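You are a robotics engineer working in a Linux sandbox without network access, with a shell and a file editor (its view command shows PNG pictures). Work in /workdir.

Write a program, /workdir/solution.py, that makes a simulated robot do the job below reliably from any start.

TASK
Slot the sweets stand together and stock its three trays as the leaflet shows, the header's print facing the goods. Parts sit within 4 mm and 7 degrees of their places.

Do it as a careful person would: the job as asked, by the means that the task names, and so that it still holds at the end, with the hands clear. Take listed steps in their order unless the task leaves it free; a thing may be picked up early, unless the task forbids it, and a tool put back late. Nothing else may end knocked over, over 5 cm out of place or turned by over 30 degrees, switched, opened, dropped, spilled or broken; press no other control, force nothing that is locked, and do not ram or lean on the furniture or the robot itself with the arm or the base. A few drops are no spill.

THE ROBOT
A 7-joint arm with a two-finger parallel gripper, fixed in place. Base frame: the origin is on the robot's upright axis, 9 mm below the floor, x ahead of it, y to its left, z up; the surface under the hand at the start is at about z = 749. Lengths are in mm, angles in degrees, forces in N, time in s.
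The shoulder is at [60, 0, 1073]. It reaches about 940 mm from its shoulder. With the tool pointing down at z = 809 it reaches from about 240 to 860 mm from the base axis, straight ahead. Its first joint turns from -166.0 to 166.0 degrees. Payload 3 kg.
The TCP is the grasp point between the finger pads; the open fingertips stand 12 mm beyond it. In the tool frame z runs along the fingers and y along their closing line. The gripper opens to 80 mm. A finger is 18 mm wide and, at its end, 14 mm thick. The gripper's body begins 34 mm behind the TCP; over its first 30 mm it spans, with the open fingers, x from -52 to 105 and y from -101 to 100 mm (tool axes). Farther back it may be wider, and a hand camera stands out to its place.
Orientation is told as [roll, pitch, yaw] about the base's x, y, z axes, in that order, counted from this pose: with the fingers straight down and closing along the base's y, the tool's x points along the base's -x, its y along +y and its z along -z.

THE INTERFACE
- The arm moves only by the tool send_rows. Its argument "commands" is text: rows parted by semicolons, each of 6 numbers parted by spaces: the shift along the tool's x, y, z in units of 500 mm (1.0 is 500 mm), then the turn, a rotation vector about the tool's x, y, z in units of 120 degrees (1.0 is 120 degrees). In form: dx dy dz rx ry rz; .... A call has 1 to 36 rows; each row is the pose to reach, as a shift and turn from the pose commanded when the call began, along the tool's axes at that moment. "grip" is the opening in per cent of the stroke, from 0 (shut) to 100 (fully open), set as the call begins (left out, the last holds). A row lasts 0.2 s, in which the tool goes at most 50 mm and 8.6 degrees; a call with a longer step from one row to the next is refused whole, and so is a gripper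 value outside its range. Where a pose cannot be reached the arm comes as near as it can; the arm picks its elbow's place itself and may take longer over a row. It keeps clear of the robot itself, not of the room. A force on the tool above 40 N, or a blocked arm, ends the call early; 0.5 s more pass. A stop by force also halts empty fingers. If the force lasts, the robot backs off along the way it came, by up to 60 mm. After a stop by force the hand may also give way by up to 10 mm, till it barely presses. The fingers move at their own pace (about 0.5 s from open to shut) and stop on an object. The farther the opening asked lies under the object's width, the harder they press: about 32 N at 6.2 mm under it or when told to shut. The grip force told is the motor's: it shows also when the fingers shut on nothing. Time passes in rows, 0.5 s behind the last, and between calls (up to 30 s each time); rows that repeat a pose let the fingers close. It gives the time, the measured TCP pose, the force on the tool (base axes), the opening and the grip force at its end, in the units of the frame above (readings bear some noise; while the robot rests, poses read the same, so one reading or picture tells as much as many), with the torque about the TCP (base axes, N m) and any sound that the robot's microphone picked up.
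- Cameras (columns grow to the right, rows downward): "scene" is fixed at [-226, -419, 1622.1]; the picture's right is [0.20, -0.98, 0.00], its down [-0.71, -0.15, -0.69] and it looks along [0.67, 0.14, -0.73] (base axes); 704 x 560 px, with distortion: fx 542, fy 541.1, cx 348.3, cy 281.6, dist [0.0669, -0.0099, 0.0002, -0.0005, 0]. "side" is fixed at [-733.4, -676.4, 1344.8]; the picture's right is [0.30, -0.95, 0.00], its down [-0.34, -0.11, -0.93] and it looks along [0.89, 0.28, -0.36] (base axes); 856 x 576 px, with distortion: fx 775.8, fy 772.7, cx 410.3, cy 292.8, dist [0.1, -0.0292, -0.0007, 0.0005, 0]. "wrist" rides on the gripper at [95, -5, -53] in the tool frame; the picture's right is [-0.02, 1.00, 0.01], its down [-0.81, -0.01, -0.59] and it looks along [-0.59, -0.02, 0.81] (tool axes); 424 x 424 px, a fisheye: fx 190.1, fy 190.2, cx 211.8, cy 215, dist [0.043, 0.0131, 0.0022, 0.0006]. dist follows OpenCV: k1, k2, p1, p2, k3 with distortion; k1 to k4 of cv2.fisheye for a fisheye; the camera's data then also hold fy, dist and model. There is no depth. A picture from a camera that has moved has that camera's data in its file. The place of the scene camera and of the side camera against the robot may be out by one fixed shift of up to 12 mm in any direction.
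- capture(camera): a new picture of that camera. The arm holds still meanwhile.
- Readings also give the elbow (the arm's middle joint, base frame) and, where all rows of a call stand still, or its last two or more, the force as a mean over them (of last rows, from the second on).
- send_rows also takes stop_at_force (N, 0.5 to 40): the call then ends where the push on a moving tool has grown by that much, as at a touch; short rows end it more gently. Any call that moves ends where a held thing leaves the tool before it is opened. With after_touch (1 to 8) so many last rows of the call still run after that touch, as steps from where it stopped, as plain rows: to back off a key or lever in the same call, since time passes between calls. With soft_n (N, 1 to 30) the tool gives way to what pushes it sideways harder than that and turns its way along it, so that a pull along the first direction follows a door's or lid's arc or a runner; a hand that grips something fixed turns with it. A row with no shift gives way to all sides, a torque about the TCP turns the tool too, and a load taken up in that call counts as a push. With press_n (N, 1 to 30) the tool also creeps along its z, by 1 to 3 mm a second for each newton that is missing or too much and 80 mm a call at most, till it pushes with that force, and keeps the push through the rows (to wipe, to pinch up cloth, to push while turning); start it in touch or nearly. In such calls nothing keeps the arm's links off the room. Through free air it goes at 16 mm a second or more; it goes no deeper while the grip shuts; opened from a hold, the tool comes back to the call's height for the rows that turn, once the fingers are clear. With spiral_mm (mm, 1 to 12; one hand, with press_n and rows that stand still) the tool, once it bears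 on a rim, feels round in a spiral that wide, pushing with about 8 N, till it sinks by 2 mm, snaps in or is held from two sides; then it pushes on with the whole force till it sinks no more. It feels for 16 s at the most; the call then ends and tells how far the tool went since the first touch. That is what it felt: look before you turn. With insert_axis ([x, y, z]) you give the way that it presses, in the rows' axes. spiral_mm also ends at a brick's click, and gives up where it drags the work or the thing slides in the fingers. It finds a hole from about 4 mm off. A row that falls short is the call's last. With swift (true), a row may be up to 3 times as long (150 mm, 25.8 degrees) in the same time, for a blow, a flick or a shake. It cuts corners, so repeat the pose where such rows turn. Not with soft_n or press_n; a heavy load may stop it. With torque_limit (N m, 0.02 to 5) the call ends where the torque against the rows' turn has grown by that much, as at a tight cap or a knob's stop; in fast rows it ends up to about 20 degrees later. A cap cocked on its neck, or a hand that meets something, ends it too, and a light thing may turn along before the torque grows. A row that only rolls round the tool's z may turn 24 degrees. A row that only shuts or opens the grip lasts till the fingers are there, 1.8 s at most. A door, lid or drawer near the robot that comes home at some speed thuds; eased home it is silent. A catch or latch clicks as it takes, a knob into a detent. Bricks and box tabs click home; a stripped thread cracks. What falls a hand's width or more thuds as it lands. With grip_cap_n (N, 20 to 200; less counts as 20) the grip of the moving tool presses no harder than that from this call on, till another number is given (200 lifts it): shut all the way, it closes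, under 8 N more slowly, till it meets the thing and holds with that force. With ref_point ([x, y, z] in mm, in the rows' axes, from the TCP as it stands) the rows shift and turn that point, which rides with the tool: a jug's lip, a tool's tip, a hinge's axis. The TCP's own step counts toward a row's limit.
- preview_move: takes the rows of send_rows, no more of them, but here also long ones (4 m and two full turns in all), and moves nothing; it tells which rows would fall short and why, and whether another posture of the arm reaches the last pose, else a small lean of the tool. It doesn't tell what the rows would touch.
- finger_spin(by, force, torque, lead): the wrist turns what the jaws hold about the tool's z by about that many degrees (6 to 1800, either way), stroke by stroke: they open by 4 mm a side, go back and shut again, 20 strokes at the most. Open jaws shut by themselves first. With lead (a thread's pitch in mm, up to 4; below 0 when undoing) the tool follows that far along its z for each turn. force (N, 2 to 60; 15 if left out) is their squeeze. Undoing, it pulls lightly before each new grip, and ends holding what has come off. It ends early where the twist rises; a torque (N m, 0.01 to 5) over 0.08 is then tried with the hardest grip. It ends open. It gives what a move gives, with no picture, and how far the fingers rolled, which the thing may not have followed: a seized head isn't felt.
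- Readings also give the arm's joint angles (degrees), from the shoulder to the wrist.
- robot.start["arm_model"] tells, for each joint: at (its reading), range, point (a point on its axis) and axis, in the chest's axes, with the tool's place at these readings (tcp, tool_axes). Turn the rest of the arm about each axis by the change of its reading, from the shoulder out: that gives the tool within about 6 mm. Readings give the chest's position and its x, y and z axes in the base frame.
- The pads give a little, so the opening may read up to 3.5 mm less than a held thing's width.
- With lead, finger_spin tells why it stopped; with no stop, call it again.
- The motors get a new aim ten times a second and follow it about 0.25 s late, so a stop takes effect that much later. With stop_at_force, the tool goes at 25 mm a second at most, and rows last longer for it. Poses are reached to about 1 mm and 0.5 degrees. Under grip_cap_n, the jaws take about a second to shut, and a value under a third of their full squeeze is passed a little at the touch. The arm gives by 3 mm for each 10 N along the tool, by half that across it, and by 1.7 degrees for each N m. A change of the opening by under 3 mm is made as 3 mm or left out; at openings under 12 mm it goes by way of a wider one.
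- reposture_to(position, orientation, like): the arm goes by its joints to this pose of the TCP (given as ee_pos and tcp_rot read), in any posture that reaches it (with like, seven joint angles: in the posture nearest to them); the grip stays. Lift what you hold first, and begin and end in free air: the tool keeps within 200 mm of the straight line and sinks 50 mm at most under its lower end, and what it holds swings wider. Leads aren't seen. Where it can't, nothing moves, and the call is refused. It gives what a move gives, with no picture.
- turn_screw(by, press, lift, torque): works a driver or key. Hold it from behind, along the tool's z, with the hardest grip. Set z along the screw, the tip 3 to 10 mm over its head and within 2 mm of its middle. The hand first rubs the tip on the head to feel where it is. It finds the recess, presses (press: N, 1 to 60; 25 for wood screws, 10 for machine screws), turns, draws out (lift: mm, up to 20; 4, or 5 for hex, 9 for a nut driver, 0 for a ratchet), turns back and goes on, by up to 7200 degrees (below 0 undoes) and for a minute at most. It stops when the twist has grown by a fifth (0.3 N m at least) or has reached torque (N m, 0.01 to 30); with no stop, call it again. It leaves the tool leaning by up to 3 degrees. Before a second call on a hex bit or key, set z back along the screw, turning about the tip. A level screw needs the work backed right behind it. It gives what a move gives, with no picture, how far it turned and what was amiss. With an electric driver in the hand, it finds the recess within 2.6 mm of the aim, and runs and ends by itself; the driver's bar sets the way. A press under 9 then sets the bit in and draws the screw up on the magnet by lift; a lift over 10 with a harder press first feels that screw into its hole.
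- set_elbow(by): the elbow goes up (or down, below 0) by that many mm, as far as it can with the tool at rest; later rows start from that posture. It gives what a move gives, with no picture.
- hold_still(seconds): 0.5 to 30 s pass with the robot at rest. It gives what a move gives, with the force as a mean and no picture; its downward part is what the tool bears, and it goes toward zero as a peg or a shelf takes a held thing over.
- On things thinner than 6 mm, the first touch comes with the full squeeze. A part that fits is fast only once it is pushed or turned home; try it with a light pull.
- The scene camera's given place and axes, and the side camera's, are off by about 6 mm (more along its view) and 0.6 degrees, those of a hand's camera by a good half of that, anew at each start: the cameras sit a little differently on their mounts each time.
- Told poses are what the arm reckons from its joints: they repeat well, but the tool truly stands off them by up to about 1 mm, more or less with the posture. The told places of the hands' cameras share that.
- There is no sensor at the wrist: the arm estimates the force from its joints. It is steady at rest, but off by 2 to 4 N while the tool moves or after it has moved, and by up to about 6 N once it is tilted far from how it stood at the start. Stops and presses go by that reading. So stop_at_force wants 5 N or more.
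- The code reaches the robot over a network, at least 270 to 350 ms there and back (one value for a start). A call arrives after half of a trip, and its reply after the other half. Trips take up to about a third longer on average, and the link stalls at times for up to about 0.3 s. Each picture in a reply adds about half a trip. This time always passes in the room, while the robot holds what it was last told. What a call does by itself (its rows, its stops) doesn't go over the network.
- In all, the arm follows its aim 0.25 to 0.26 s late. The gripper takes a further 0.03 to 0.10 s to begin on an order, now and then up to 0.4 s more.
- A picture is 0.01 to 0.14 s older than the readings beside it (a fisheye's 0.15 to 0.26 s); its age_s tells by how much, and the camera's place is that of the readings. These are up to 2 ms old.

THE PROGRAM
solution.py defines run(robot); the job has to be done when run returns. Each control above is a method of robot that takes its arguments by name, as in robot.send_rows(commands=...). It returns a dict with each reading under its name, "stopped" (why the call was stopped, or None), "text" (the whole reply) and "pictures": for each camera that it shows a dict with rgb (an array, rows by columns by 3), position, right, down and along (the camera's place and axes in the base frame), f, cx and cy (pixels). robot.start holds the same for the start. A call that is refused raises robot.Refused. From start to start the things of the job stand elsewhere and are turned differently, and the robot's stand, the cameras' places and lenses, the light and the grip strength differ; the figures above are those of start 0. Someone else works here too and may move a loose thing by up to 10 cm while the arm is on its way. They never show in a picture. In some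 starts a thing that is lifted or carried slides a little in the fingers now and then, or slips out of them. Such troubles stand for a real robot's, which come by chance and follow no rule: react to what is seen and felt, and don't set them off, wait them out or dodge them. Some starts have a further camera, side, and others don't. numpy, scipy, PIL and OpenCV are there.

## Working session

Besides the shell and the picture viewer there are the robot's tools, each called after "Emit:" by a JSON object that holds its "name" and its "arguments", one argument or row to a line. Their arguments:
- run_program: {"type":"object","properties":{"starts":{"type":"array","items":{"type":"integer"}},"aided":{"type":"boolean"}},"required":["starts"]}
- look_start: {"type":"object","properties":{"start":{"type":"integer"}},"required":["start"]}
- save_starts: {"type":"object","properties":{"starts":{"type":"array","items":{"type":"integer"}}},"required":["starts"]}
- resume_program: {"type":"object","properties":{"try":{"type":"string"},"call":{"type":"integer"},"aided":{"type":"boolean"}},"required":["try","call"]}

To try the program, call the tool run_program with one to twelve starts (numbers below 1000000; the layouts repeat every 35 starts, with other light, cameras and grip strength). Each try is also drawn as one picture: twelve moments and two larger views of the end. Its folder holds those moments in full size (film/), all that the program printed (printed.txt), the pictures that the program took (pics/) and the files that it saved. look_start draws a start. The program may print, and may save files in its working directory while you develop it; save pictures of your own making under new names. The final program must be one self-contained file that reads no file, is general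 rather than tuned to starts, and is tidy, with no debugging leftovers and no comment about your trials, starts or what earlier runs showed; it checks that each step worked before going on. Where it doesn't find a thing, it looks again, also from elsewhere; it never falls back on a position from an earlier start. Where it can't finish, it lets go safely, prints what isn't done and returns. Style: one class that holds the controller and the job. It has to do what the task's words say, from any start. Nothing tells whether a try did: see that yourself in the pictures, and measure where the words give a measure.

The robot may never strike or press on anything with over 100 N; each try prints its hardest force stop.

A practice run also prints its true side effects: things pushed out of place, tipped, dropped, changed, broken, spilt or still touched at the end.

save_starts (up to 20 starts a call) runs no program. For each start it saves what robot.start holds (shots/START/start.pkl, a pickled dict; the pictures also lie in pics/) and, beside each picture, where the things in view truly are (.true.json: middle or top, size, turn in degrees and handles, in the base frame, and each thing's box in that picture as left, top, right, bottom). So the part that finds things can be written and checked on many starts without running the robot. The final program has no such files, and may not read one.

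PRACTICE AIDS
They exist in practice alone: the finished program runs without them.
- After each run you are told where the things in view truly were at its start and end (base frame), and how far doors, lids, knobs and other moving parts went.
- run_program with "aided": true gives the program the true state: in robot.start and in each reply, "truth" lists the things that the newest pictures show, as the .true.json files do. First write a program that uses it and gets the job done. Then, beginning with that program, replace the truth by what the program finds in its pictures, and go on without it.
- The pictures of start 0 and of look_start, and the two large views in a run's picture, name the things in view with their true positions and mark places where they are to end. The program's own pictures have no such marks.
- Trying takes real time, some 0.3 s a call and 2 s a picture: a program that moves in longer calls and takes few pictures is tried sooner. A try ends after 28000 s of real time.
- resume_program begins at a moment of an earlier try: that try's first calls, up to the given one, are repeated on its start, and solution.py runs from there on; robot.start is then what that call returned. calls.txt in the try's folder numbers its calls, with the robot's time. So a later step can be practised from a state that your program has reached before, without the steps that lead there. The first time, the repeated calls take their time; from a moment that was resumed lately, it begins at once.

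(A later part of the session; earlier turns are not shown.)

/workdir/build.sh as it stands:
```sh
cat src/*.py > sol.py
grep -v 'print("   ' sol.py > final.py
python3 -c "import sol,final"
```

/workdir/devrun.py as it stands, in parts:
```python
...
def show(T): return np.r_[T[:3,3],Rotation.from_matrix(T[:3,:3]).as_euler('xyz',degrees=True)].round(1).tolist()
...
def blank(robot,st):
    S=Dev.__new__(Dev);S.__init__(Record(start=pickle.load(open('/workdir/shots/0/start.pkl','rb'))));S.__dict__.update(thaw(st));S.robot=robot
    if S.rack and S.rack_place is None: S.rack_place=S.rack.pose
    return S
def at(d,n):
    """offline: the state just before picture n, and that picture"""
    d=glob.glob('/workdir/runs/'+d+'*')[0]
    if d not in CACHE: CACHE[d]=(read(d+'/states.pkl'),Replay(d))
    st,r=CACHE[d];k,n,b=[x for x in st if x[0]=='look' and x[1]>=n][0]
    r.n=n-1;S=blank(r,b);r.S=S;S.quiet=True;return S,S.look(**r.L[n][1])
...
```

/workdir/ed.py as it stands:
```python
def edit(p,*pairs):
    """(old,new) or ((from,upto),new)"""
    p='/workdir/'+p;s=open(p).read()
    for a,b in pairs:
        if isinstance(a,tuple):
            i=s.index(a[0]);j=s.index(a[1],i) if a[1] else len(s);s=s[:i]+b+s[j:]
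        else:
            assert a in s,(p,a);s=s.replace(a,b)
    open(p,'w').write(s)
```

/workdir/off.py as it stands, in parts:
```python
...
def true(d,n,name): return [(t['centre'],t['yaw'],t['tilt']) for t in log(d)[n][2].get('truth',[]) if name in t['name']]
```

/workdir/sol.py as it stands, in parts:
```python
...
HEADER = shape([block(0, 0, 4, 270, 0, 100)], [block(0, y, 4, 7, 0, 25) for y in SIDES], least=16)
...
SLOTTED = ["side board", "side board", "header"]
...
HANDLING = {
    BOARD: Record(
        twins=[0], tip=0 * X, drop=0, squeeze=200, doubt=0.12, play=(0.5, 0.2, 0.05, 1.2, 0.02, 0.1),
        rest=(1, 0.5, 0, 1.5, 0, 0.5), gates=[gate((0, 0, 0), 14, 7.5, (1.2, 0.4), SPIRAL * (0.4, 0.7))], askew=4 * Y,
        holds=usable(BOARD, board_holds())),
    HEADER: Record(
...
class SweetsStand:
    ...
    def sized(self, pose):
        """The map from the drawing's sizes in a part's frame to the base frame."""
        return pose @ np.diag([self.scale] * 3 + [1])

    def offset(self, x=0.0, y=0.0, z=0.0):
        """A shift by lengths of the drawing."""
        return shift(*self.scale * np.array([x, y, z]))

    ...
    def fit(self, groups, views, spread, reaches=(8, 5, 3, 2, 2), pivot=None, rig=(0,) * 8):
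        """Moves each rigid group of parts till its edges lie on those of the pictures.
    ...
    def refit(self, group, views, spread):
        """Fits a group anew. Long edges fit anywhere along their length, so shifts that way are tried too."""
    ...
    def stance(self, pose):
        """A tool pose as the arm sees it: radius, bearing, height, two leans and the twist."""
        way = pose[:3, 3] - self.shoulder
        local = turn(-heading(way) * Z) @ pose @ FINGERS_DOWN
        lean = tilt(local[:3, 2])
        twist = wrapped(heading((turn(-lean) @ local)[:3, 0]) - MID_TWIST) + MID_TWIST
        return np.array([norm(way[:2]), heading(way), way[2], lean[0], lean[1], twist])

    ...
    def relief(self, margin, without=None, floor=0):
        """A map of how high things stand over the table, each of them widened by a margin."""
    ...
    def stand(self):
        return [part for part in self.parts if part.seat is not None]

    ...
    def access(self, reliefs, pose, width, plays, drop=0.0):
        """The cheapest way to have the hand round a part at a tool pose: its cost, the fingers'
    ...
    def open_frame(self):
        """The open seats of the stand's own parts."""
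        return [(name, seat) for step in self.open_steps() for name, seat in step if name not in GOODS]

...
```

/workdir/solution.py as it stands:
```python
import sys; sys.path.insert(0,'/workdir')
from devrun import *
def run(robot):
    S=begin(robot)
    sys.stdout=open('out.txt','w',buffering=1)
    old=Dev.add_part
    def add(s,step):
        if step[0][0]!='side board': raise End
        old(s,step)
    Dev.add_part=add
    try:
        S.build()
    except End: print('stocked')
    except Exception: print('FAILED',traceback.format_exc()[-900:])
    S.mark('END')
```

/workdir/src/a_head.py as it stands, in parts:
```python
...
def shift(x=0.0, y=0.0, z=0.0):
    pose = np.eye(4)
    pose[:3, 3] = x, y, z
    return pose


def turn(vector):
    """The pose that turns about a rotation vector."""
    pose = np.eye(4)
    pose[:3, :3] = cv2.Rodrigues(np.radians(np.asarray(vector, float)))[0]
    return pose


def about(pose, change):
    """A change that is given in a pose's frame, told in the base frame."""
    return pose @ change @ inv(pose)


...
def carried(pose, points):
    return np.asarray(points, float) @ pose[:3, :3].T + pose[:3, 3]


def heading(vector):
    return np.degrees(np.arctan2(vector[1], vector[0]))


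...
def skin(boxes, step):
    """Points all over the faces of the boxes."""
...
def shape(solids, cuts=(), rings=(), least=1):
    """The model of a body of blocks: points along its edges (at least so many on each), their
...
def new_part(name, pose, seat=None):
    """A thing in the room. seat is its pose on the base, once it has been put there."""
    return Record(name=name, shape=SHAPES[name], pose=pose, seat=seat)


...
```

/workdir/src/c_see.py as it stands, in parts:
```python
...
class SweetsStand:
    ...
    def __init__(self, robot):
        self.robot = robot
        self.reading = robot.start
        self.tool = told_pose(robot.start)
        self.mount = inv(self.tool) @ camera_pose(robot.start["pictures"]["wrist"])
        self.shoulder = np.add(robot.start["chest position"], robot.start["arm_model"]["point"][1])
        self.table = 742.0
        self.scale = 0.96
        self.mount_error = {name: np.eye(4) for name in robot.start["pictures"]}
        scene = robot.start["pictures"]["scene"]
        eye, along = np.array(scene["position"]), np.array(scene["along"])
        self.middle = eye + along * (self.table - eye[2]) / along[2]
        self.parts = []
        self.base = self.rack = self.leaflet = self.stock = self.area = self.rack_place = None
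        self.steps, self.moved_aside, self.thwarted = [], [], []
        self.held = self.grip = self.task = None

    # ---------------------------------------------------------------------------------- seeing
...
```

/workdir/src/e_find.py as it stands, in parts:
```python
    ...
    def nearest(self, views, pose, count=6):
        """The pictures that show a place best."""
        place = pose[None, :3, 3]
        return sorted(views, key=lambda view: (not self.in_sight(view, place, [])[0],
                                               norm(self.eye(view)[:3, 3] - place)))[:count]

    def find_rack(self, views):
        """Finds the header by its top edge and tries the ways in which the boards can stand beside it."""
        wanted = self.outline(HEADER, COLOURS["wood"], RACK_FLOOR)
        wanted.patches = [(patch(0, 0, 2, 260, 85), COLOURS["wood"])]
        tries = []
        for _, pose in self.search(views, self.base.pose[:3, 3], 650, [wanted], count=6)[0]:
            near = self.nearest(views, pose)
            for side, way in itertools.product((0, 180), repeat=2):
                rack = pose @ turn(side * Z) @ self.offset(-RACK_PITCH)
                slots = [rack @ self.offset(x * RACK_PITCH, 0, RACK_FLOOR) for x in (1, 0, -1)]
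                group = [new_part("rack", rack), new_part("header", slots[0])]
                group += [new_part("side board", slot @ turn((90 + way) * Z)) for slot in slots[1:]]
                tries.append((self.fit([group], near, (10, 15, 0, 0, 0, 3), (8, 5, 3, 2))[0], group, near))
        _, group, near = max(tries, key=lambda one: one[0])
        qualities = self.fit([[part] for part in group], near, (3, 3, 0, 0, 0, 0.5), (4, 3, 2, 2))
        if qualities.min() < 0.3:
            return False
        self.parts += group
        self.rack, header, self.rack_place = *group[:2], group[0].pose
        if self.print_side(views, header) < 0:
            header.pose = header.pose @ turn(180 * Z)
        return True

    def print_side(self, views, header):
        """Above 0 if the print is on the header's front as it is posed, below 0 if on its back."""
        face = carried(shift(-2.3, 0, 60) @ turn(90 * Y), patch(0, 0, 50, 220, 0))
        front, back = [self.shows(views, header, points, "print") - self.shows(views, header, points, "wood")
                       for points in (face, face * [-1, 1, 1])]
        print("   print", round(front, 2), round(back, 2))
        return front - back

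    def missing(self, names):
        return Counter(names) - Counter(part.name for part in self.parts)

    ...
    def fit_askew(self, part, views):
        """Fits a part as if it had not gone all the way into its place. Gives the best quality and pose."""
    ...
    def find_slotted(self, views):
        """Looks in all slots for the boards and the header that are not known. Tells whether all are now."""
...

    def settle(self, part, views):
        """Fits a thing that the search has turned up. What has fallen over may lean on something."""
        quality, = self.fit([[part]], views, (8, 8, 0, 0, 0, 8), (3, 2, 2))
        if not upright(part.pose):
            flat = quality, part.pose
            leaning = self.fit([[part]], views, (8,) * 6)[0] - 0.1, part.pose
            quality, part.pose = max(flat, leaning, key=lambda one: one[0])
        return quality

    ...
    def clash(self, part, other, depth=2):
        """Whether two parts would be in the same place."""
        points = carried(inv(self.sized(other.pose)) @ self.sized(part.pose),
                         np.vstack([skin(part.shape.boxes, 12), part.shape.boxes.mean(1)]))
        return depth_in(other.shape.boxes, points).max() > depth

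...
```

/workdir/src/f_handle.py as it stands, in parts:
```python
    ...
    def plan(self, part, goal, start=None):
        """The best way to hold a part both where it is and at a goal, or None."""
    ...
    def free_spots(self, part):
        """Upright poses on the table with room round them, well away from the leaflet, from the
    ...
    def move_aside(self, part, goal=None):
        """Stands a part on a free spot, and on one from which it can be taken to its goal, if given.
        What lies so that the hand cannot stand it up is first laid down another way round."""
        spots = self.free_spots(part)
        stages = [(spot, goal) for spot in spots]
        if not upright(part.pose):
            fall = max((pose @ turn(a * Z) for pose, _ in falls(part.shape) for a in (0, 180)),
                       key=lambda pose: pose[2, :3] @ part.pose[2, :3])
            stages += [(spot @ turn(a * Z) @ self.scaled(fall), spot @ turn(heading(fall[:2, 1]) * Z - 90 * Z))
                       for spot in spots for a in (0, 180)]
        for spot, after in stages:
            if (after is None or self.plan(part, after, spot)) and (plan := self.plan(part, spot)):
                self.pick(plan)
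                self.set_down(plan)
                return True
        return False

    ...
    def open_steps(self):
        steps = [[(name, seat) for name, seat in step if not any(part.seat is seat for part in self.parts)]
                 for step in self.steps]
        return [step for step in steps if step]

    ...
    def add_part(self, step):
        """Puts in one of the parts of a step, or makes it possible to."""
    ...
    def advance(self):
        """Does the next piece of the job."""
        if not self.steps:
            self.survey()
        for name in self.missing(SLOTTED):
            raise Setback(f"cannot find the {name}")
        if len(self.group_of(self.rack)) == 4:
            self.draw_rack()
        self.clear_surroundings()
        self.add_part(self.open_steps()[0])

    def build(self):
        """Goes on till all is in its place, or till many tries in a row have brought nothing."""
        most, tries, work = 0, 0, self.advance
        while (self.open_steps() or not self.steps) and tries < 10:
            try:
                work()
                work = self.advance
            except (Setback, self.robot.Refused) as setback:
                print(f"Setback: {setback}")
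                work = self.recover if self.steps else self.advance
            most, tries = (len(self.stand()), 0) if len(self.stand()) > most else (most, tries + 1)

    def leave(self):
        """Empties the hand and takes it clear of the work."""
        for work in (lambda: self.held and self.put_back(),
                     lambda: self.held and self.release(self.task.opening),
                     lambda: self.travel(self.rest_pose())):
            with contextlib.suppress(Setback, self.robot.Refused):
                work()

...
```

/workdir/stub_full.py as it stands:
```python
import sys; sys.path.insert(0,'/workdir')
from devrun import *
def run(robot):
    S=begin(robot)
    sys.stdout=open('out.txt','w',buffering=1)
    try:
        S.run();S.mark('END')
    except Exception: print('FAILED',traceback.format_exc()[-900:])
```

View /workdir/v/a.png

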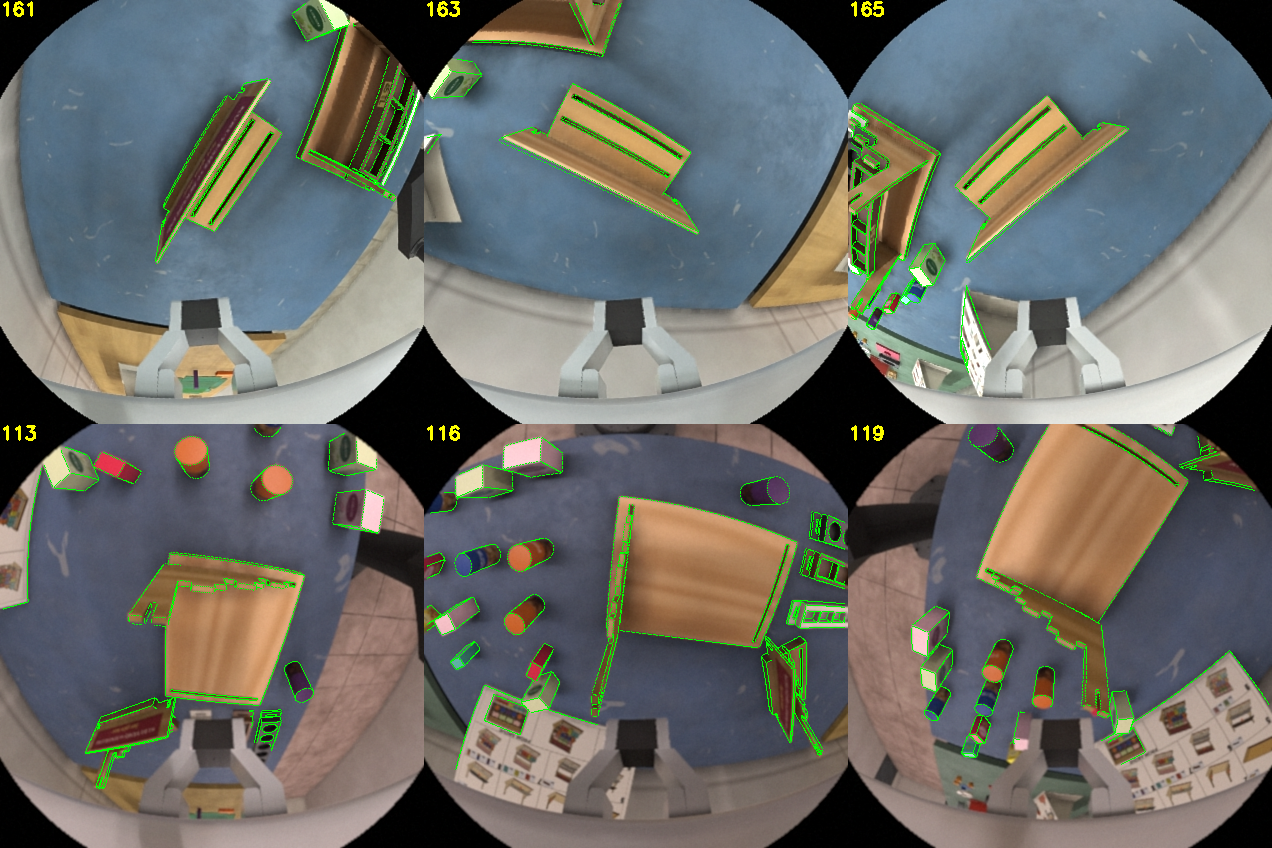

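```bash
cd /workdir && python3 - <<'E'
from ed import edit
edit('src/e_find.py',
(('            tries = []\n            for pose in poses + [self.base','    def settle(self'),'''            tries = []
            for pose in poses + [self.base.pose @ seat for other, seat in self.open_frame() if other == name]:
                part, near = new_part(name, pose), self.nearest(views, pose, 3)
                for spread, bonus, part.pose in [(HANDLING[part.shape].rest, 0.1, pose),
                                                 ((2,) * 6, 0, self.fit_askew(part, near)[1])]:
                    self.refit([part], near, spread)
                    quality, = self.fit([[part]], near, spread)
                    if quality > 0.55 and not any(self.clash(part, other, -8) for other in self.parts if other.name in SLOTTED):
                        tries.append((quality + bonus, new_part(name, part.pose)))
            print("   slotted", [round(one[0], 2) for one in tries])
            if tries:
                _, part = max(tries, key=lambda one: one[0])
                if part.shape is HEADER and self.print_side(views, part) < 0:
                    part.pose = part.pose @ turn(180 * Z)
                self.parts.append(part)
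        return not self.missing(SLOTTED)

'''))
E
sh build.sh
python3 - <<'E'
from off import *
for d,N,name in [('018_start11',(55,57,59),'side board'),('018_start11',(189,191,193),'header'),('018_start12',(161,163,165),'header'),('022_start24',(69,72,75),'side board'),('029_start175',(113,116,119),'side board')]:
    V=[at(d,n)[1] for n in N];S,_=at(d,N[-1]);p=S.task.part
    if p in S.parts: S.parts.remove(p)
    S.held=None
    t=time.time();ok=S.find_slotted(V);q=S.parts[-1]
    print(d,[v.n for v in V],p.name,ok,q.name,carried(S.sized(q.pose),[0,0,90]).round(),show(q.pose),show(S.task.start),true(d,N[-1],'board'),round(time.time()-t))
E
```

```text
   slotted [np.float64(0.97), np.float64(0.87)]
018_start11 [55, 57, 59] side board True side board [226. 802. 825.] [225.6, 801.8, 736.6, -0.0, 0.0, 121.6] [225.1, 801.2, 736.6, 0.1, -0.0, 120.1] [([226.0, 802.0, 825.0], 32.0, 0), ([255.0, 819.0, 825.0], 32.0, 0)] 29
   slotted []
018_start11 [189, 191, 193] header False cherry pack [558. 102. 820.] [558.2, 102.5, 731.6, 0.0, 0.0, 79.3] [286.0, 837.5, 736.6, 0.0, 0.0, -148.9] [([492.0, 451.0, 824.0], -42.0, 0), ([313.0, 612.0, 824.0], -42.0, 0)] 27
   slotted [np.float64(1.08), np.float64(0.98), np.float64(1.08), np.float64(0.98)]
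   print 0.31 -0.74
018_start12 [161, 163, 165] header True header [500. 617. 836.] [502.4, 618.4, 751.1, -0.0, 2.0, -157.2] [504.8, 613.4, 751.1, 0.0, 0.0, -157.6] [([488.0, 233.0, 835.0], -53.0, 0), ([349.0, 417.0, 835.0], -53.0, 0)] 23
   slotted [np.float64(0.98), np.float64(0.89)]
022_start24 [71, 73, 75] side board True side board [485. 657. 836.] [485.2, 656.9, 748.0, 0.2, 0.0, 130.0] [484.5, 658.2, 748.0, -0.0, 0.0, 129.9] [([552.0, 248.0, 836.0], -60.0, 0), ([486.0, 657.0, 837.0], 40.0, 0)] 26
   slotted [np.float64(0.82)]
029_start175 [113, 116, 119] side board True side board [ 507. -344.  846.] [514.2, -347.8, 760.3, 1.9, -5.1, -45.7] [884.7, -163.1, 754.2, -0.4, 0.0, -9.2] [([507.0, -344.0, 846.0], -136.0, 5), ([890.0, -197.0, 840.0], -99.0, 0)] 25
```

```bash
cd /workdir && python3 - <<'E'
from ed import edit
edit('src/f_handle.py',('''        spots = self.free_spots(part)
''','''        spots = self.free_spots(part) if self.plan(part, part.pose) else []
'''))
E
sh build.sh; timeout 570 python3 t14.py
```

```text
1 022_start16 hazelnut tube other [ -90. -190.   16.] 58 r 459 3s
3 022_start16 cherry pack other [  -5. -210.   18.] 90 r 564 1s
5 022_start17 peanut tube FAIL [138. -21.  16.] -103 r 758 1s
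10 022_start18 mint pack other [113. 142.  10.] 136 r 392 3s
13 022_start18 mint pack other [139. 178.  18.] -139 r 411 0s
14 022_start18 peanut tube other [ 51. 170.  16.] 43 r 498 2s
21 022_start20 cherry pack other [-129. -145.   11.] 80 r 471 11s
24 022_start20 pistachio pack other [-138. -111.   24.] -150 r 474 0s
29 022_start21 cherry pack other [ 14. 192.  10.] -124 r 493 2s
33 022_start22 cherry pack FAIL [-143.   16.   17.] 173 r 388 0s
```

```bash
cd /workdir && cat > t15.py <<'E'
from off import *
cases=pickle.load(open('cases.pkl','rb'));bad=0
for i,(d,k,j,b) in enumerate(cases):
    S=blank(None,b);p=S.parts[j]
    S.parts=[q for q in S.parts if q is p or q.name not in GOODS or q.seat is not None];t=time.time()
    if not S.plan(p,p.pose): bad+=1;print(i,d[5:],p.name,carried(inv(S.base.pose)@S.sized(p.pose),p.shape.size*Z/2).round(),round(heading((inv(S.base.pose)@p.pose)[:3,2])),'r',round(norm(p.pose[:2,3])),'base twist',round(S.stance(S.base.pose@FINGERS_DOWN)[5]),'%.0fs'%(time.time()-t),flush=True)
print(bad,len(cases))
E
python3 t15.py; timeout 300 python3 -m cProfile -s cumtime t14.py 0 2 4 6 | head -40
```

```text
5 022_start17 peanut tube [138. -21.  16.] -103 r 758 base twist -8 1s
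10 022_start18 mint pack [113. 142.  10.] 136 r 392 base twist 186 0s
14 022_start18 peanut tube [ 51. 170.  16.] 43 r 498 base twist 186 1s
29 022_start21 cherry pack [ 14. 192.  10.] -124 r 493 base twist 175 0s
33 022_start22 cherry pack [-143.   16.   17.] 173 r 388 base twist 16 0s
39 022_start24 pistachio pack [162.  44.  14.] -91 r 779 base twist -9 0s
40 022_start24 pistachio pack [85. 75. 14.] -133 r 732 base twist -9 0s
53 026_start27 pistachio pack [  88. -186.   14.] 97 r 844 base twist 13 0s
55 026_start27 peanut tube [  48. -205.   16.] 15 r 773 base twist 13 1s
61 026_start28 cherry pack [-209.  153.   11.] 116 r 804 base twist 171 0s
65 026_start29 rose pack [ 189. -108.   15.] -106 r 795 base twist -47 0s
68 026_start30 hazelnut tube [137.  24.  17.] -111 r 728 base twist -52 1s
71 026_start30 hazelnut tube [168.  86.  17.] 112 r 748 base twist -52 1s
72 026_start30 hazelnut tube [144.  38.  17.] -177 r 739 base twist -52 1s
76 026_start31 mint pack [ -35. -168.   19.] -29 r 580 base twist -16 0s
79 026_start32 pistachio pack [133.  63.  25.] -110 r 723 base twist -34 0s
83 026_start33 mint pack [131. -43.  18.] 34 r 593 base twist -2 0s
84 026_start33 pistachio pack [-141.  -57.   24.] -95 r 348 base twist -2 0s
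85 026_start33 mint pack [132.  -5.  10.] 5 r 587 base twist -2 0s
88 026_start34 cherry pack [156. -22.  10.] 6 r 697 base twist -23 0s
90 026_start34 mint pack [  13. -163.   19.] 51 r 549 base twist -23 0s
21 93
Counter({'relay': 3, 'standup': 1})
         254839257 function calls (254057550 primitive calls) in 211.107 seconds

   Ordered by: cumulative time

   ncalls  tottime  percall  cumtime  percall filename:lineno(function)
    513/1    0.004    0.000  211.107  211.107 {built-in method builtins.exec}
        1    0.001    0.001  211.107  211.107 t14.py:1(<module>)
        4    0.000    0.000  210.254   52.564 devrun.py:69(add_part)
        4    0.000    0.000  210.254   52.564 sol.py:1617(add_part)
      128    0.063    0.000  210.064    1.641 sol.py:1241(plan)
779730/17742    0.253    0.000  208.523    0.012 {built-in method builtins.min}
10512/7035    0.006    0.000  205.796    0.029 {built-in method builtins.any}
        4    0.000    0.000  205.790   51.448 sol.py:1627(<genexpr>)
        4    0.000    0.000  205.790   51.448 devrun.py:77(move_aside)
        4    0.002    0.001  205.790   51.448 sol.py:1518(move_aside)
   253996    1.988    0.000  204.988    0.001 sol.py:1226(access)
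   204632    0.789    0.000  163.938    0.001 sol.py:1252(<genexpr>)
   507992    5.575    0.000   82.151    0.000 sol.py:756(strain)
   814203   12.969    0.000   77.691    0.000 sol.py:745(arm)
   306211    8.680    0.000   68.577    0.000 sol.py:799(bulk)
  1934617   18.475    0.000   61.934    0.000 numeric.py:1556(cross)
   536985   35.494    0.000   49.440    0.000 sol.py:794(overlap)
    56954    0.240    0.000   44.485    0.001 sol.py:1256(<genexpr>)
  5803899   10.503    0.000   39.527    0.000 numeric.py:1482(moveaxis)
 11607798   15.660    0.000   24.545    0.000 numeric.py:1420(normalize_axis_tuple)
   369383    0.229    0.000   21.685    0.000 {built-in method builtins.sum}
   507992    3.945    0.000   21.609    0.000 sol.py:726(stance)
   346161    0.487    0.000   21.425    0.000 sol.py:1237(<genexpr>)
  1788048    2.911    0.000   14.456    0.000 sol.py:37(turn)
  4781582    7.812    0.000   13.785    0.000 _linalg.py:2623(norm)
  1637118   12.813    0.000   13.072    0.000 sol.py:59(carried)
  2194388   10.311    0.000   11.266    0.000 _methods.py:98(_clip)
  1073974    0.431    0.000    9.896    0.000 {method 'clip' of 'numpy.ndarray' objects}
  1788048    8.083    0.000    8.083    0.000 {Rodrigues}
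   507992    2.116    0.000    5.257    0.000 sol.py:71(tilt)
   316596    2.728    0.000    4.790    0.000 function_base.py:26(linspace)
        4    0.000    0.000    4.464    1.116 sol.py:1601(plans)
 23215596    2.972    0.000    4.409    0.000 numeric.py:1469(<genexpr>)
  1120414    0.960    0.000    4.228    0.000 fromnumeric.py:2241(clip)
```

```bash
cd /workdir && cat > t15.py <<'E'
from off import *
cases=pickle.load(open('cases.pkl','rb'));bad=0
for i in [5,10,14,29,33,39,40,53,55,61,65,68,71,72,76,79,83,84,85,88,90]:
    d,k,j,b=cases[i]
    S=blank(None,b);p=S.parts[j]
    S.parts=[q for q in S.parts if q is p or q.name not in GOODS or q.seat is not None];t=time.time()
    R=[S.relief(1,p)]
    P=carried(S.sized(p.pose),skin(p.shape.boxes,10));c=P.mean(0);top=P[:,2].max()
    n=[]
    for off in (0,20,-20):
      ok=[]
      for lean,way in [(0,0)]+list(itertools.product((15,30,45),range(0,360,45))):
        for yaw in range(0,360,15):
            T=shift(*(c+off*p.pose[:3,2])[:2],top+TIP+lean/8)@turn(lean*turn(way*Z)[:3,0])@turn(yaw*Z)@FINGERS_DOWN
            if S.access(R,T,0,[12])[0]<np.inf: ok.append(lean)
      n.append((len(ok),min(ok+[99])))
    g=[]
    for off in (0,20,-20):
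      ok=0
      for w in HANDLING[p.shape].holds:
        if w.cost<15 or w.place[2]>50: continue
        for a in HANDLING[p.shape].twins:
            T=p.pose@turn(a*Z)@S.offset(*w.place)@w.pose
            if T[2,2]>-.7: continue
            for tw in (0,18,-18,36,-36):
                wd=w.width*S.scale/np.cos(np.radians(tw))+18*abs(np.tan(np.radians(tw)))
                if wd>77: continue
                if off and abs(T[:3,1]@p.pose[:3,2])>.5: continue
                for up in (0,9):
                    U=shift(*off*p.pose[:3,2]+up*Z)@about(shift(*c),turn(tw*Z))@T
                    ok+=S.access(R,U,wd,[6])[0]<np.inf
      g.append(int(ok))
    print(i,p.name,carried(inv(S.base.pose),c).round(),'drag',n,'twist',g,flush=True)
E
python3 t15.py
```

```text
5 peanut tube [138. -21.  16.] drag [(0, 99), (0, 99), (0, 99)] twist [0, 0, 0]
10 mint pack [113. 142.  10.] drag [(16, 15), (14, 15), (21, 15)] twist [1, 0, 0]
14 peanut tube [ 51. 170.  16.] drag [(30, 30), (63, 30), (32, 30)] twist [13, 31, 1]
29 cherry pack [ 14. 192.  10.] drag [(34, 30), (31, 30), (58, 30)] twist [8, 0, 4]
33 cherry pack [-143.   16.   17.] drag [(11, 15), (29, 15), (15, 0)] twist [0, 7, 0]
39 pistachio pack [162.  44.  14.] drag [(0, 99), (0, 99), (0, 99)] twist [0, 0, 0]
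40 pistachio pack [85. 75. 14.] drag [(0, 99), (0, 99), (0, 99)] twist [0, 0, 0]
53 pistachio pack [  88. -186.   14.] drag [(17, 15), (15, 30), (13, 15)] twist [2, 1, 0]
55 peanut tube [  48. -205.   16.] drag [(94, 0), (62, 15), (129, 0)] twist [30, 14, 43]
61 cherry pack [-209.  153.   11.] drag [(17, 0), (12, 0), (30, 0)] twist [2, 0, 2]
65 rose pack [ 189. -108.   15.] drag [(13, 45), (52, 30), (13, 45)] twist [0, 1, 0]
68 hazelnut tube [137.  24.  17.] drag [(0, 99), (0, 99), (0, 99)] twist [0, 0, 0]
71 hazelnut tube [168.  86.  17.] drag [(0, 99), (0, 99), (0, 99)] twist [0, 0, 0]
72 hazelnut tube [144.  38.  17.] drag [(0, 99), (0, 99), (10, 30)] twist [0, 0, 0]
76 mint pack [ -35. -168.   19.] drag [(161, 0), (152, 0), (181, 0)] twist [5, 4, 0]
79 pistachio pack [133.  63.  25.] drag [(0, 99), (0, 99), (0, 99)] twist [0, 0, 0]
83 mint pack [131. -43.  18.] drag [(28, 30), (63, 30), (5, 45)] twist [0, 6, 0]
84 pistachio pack [-141.  -57.   24.] drag [(6, 15), (26, 15), (7, 15)] twist [0, 0, 0]
85 mint pack [132.  -5.  10.] drag [(9, 45), (32, 30), (1, 45)] twist [0, 4, 0]
88 cherry pack [156. -22.  10.] drag [(0, 99), (0, 99), (0, 99)] twist [0, 0, 0]
90 mint pack [  13. -163.   19.] drag [(67, 15), (17, 15), (123, 0)] twist [7, 2, 12]
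```

```bash
cd /workdir && python3 - <<'E'
from ed import edit
edit('src/f_handle.py',(('    def build(self)','    def leave(self)'),'''    def build(self):
        """Goes on till all is in its place. When many tries in a row have brought nothing, it passes
        on to the next tray's goods, or gives up if the stand itself is not done."""
        most, tries, work = 0, 0, self.advance
        while (self.open_steps() or not self.steps) and tries < 10:
            try:
                work()
                work = self.advance
            except (Setback, self.robot.Refused) as setback:
                print(f"Setback: {setback}")
                work = self.recover if self.steps else self.advance
            most, tries = (len(self.stand()), 0) if len(self.stand()) > most else (most, tries + 1)
            if tries == 10 and len(self.open_steps()) > self.passed_over + 1 and not self.open_frame():
                self.passed_over, tries = self.passed_over + 1, 0

'''),('self.add_part(self.open_steps()[0])','self.add_part(self.open_steps()[:self.passed_over + 1][-1])'))
edit('src/c_see.py',('        self.held = self.grip = self.task = None\n','        self.passed_over = 0\n        self.held = self.grip = self.task = None\n'))
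E
sh build.sh; cp stub_full.py solution.py
```

```text
(no output)
```

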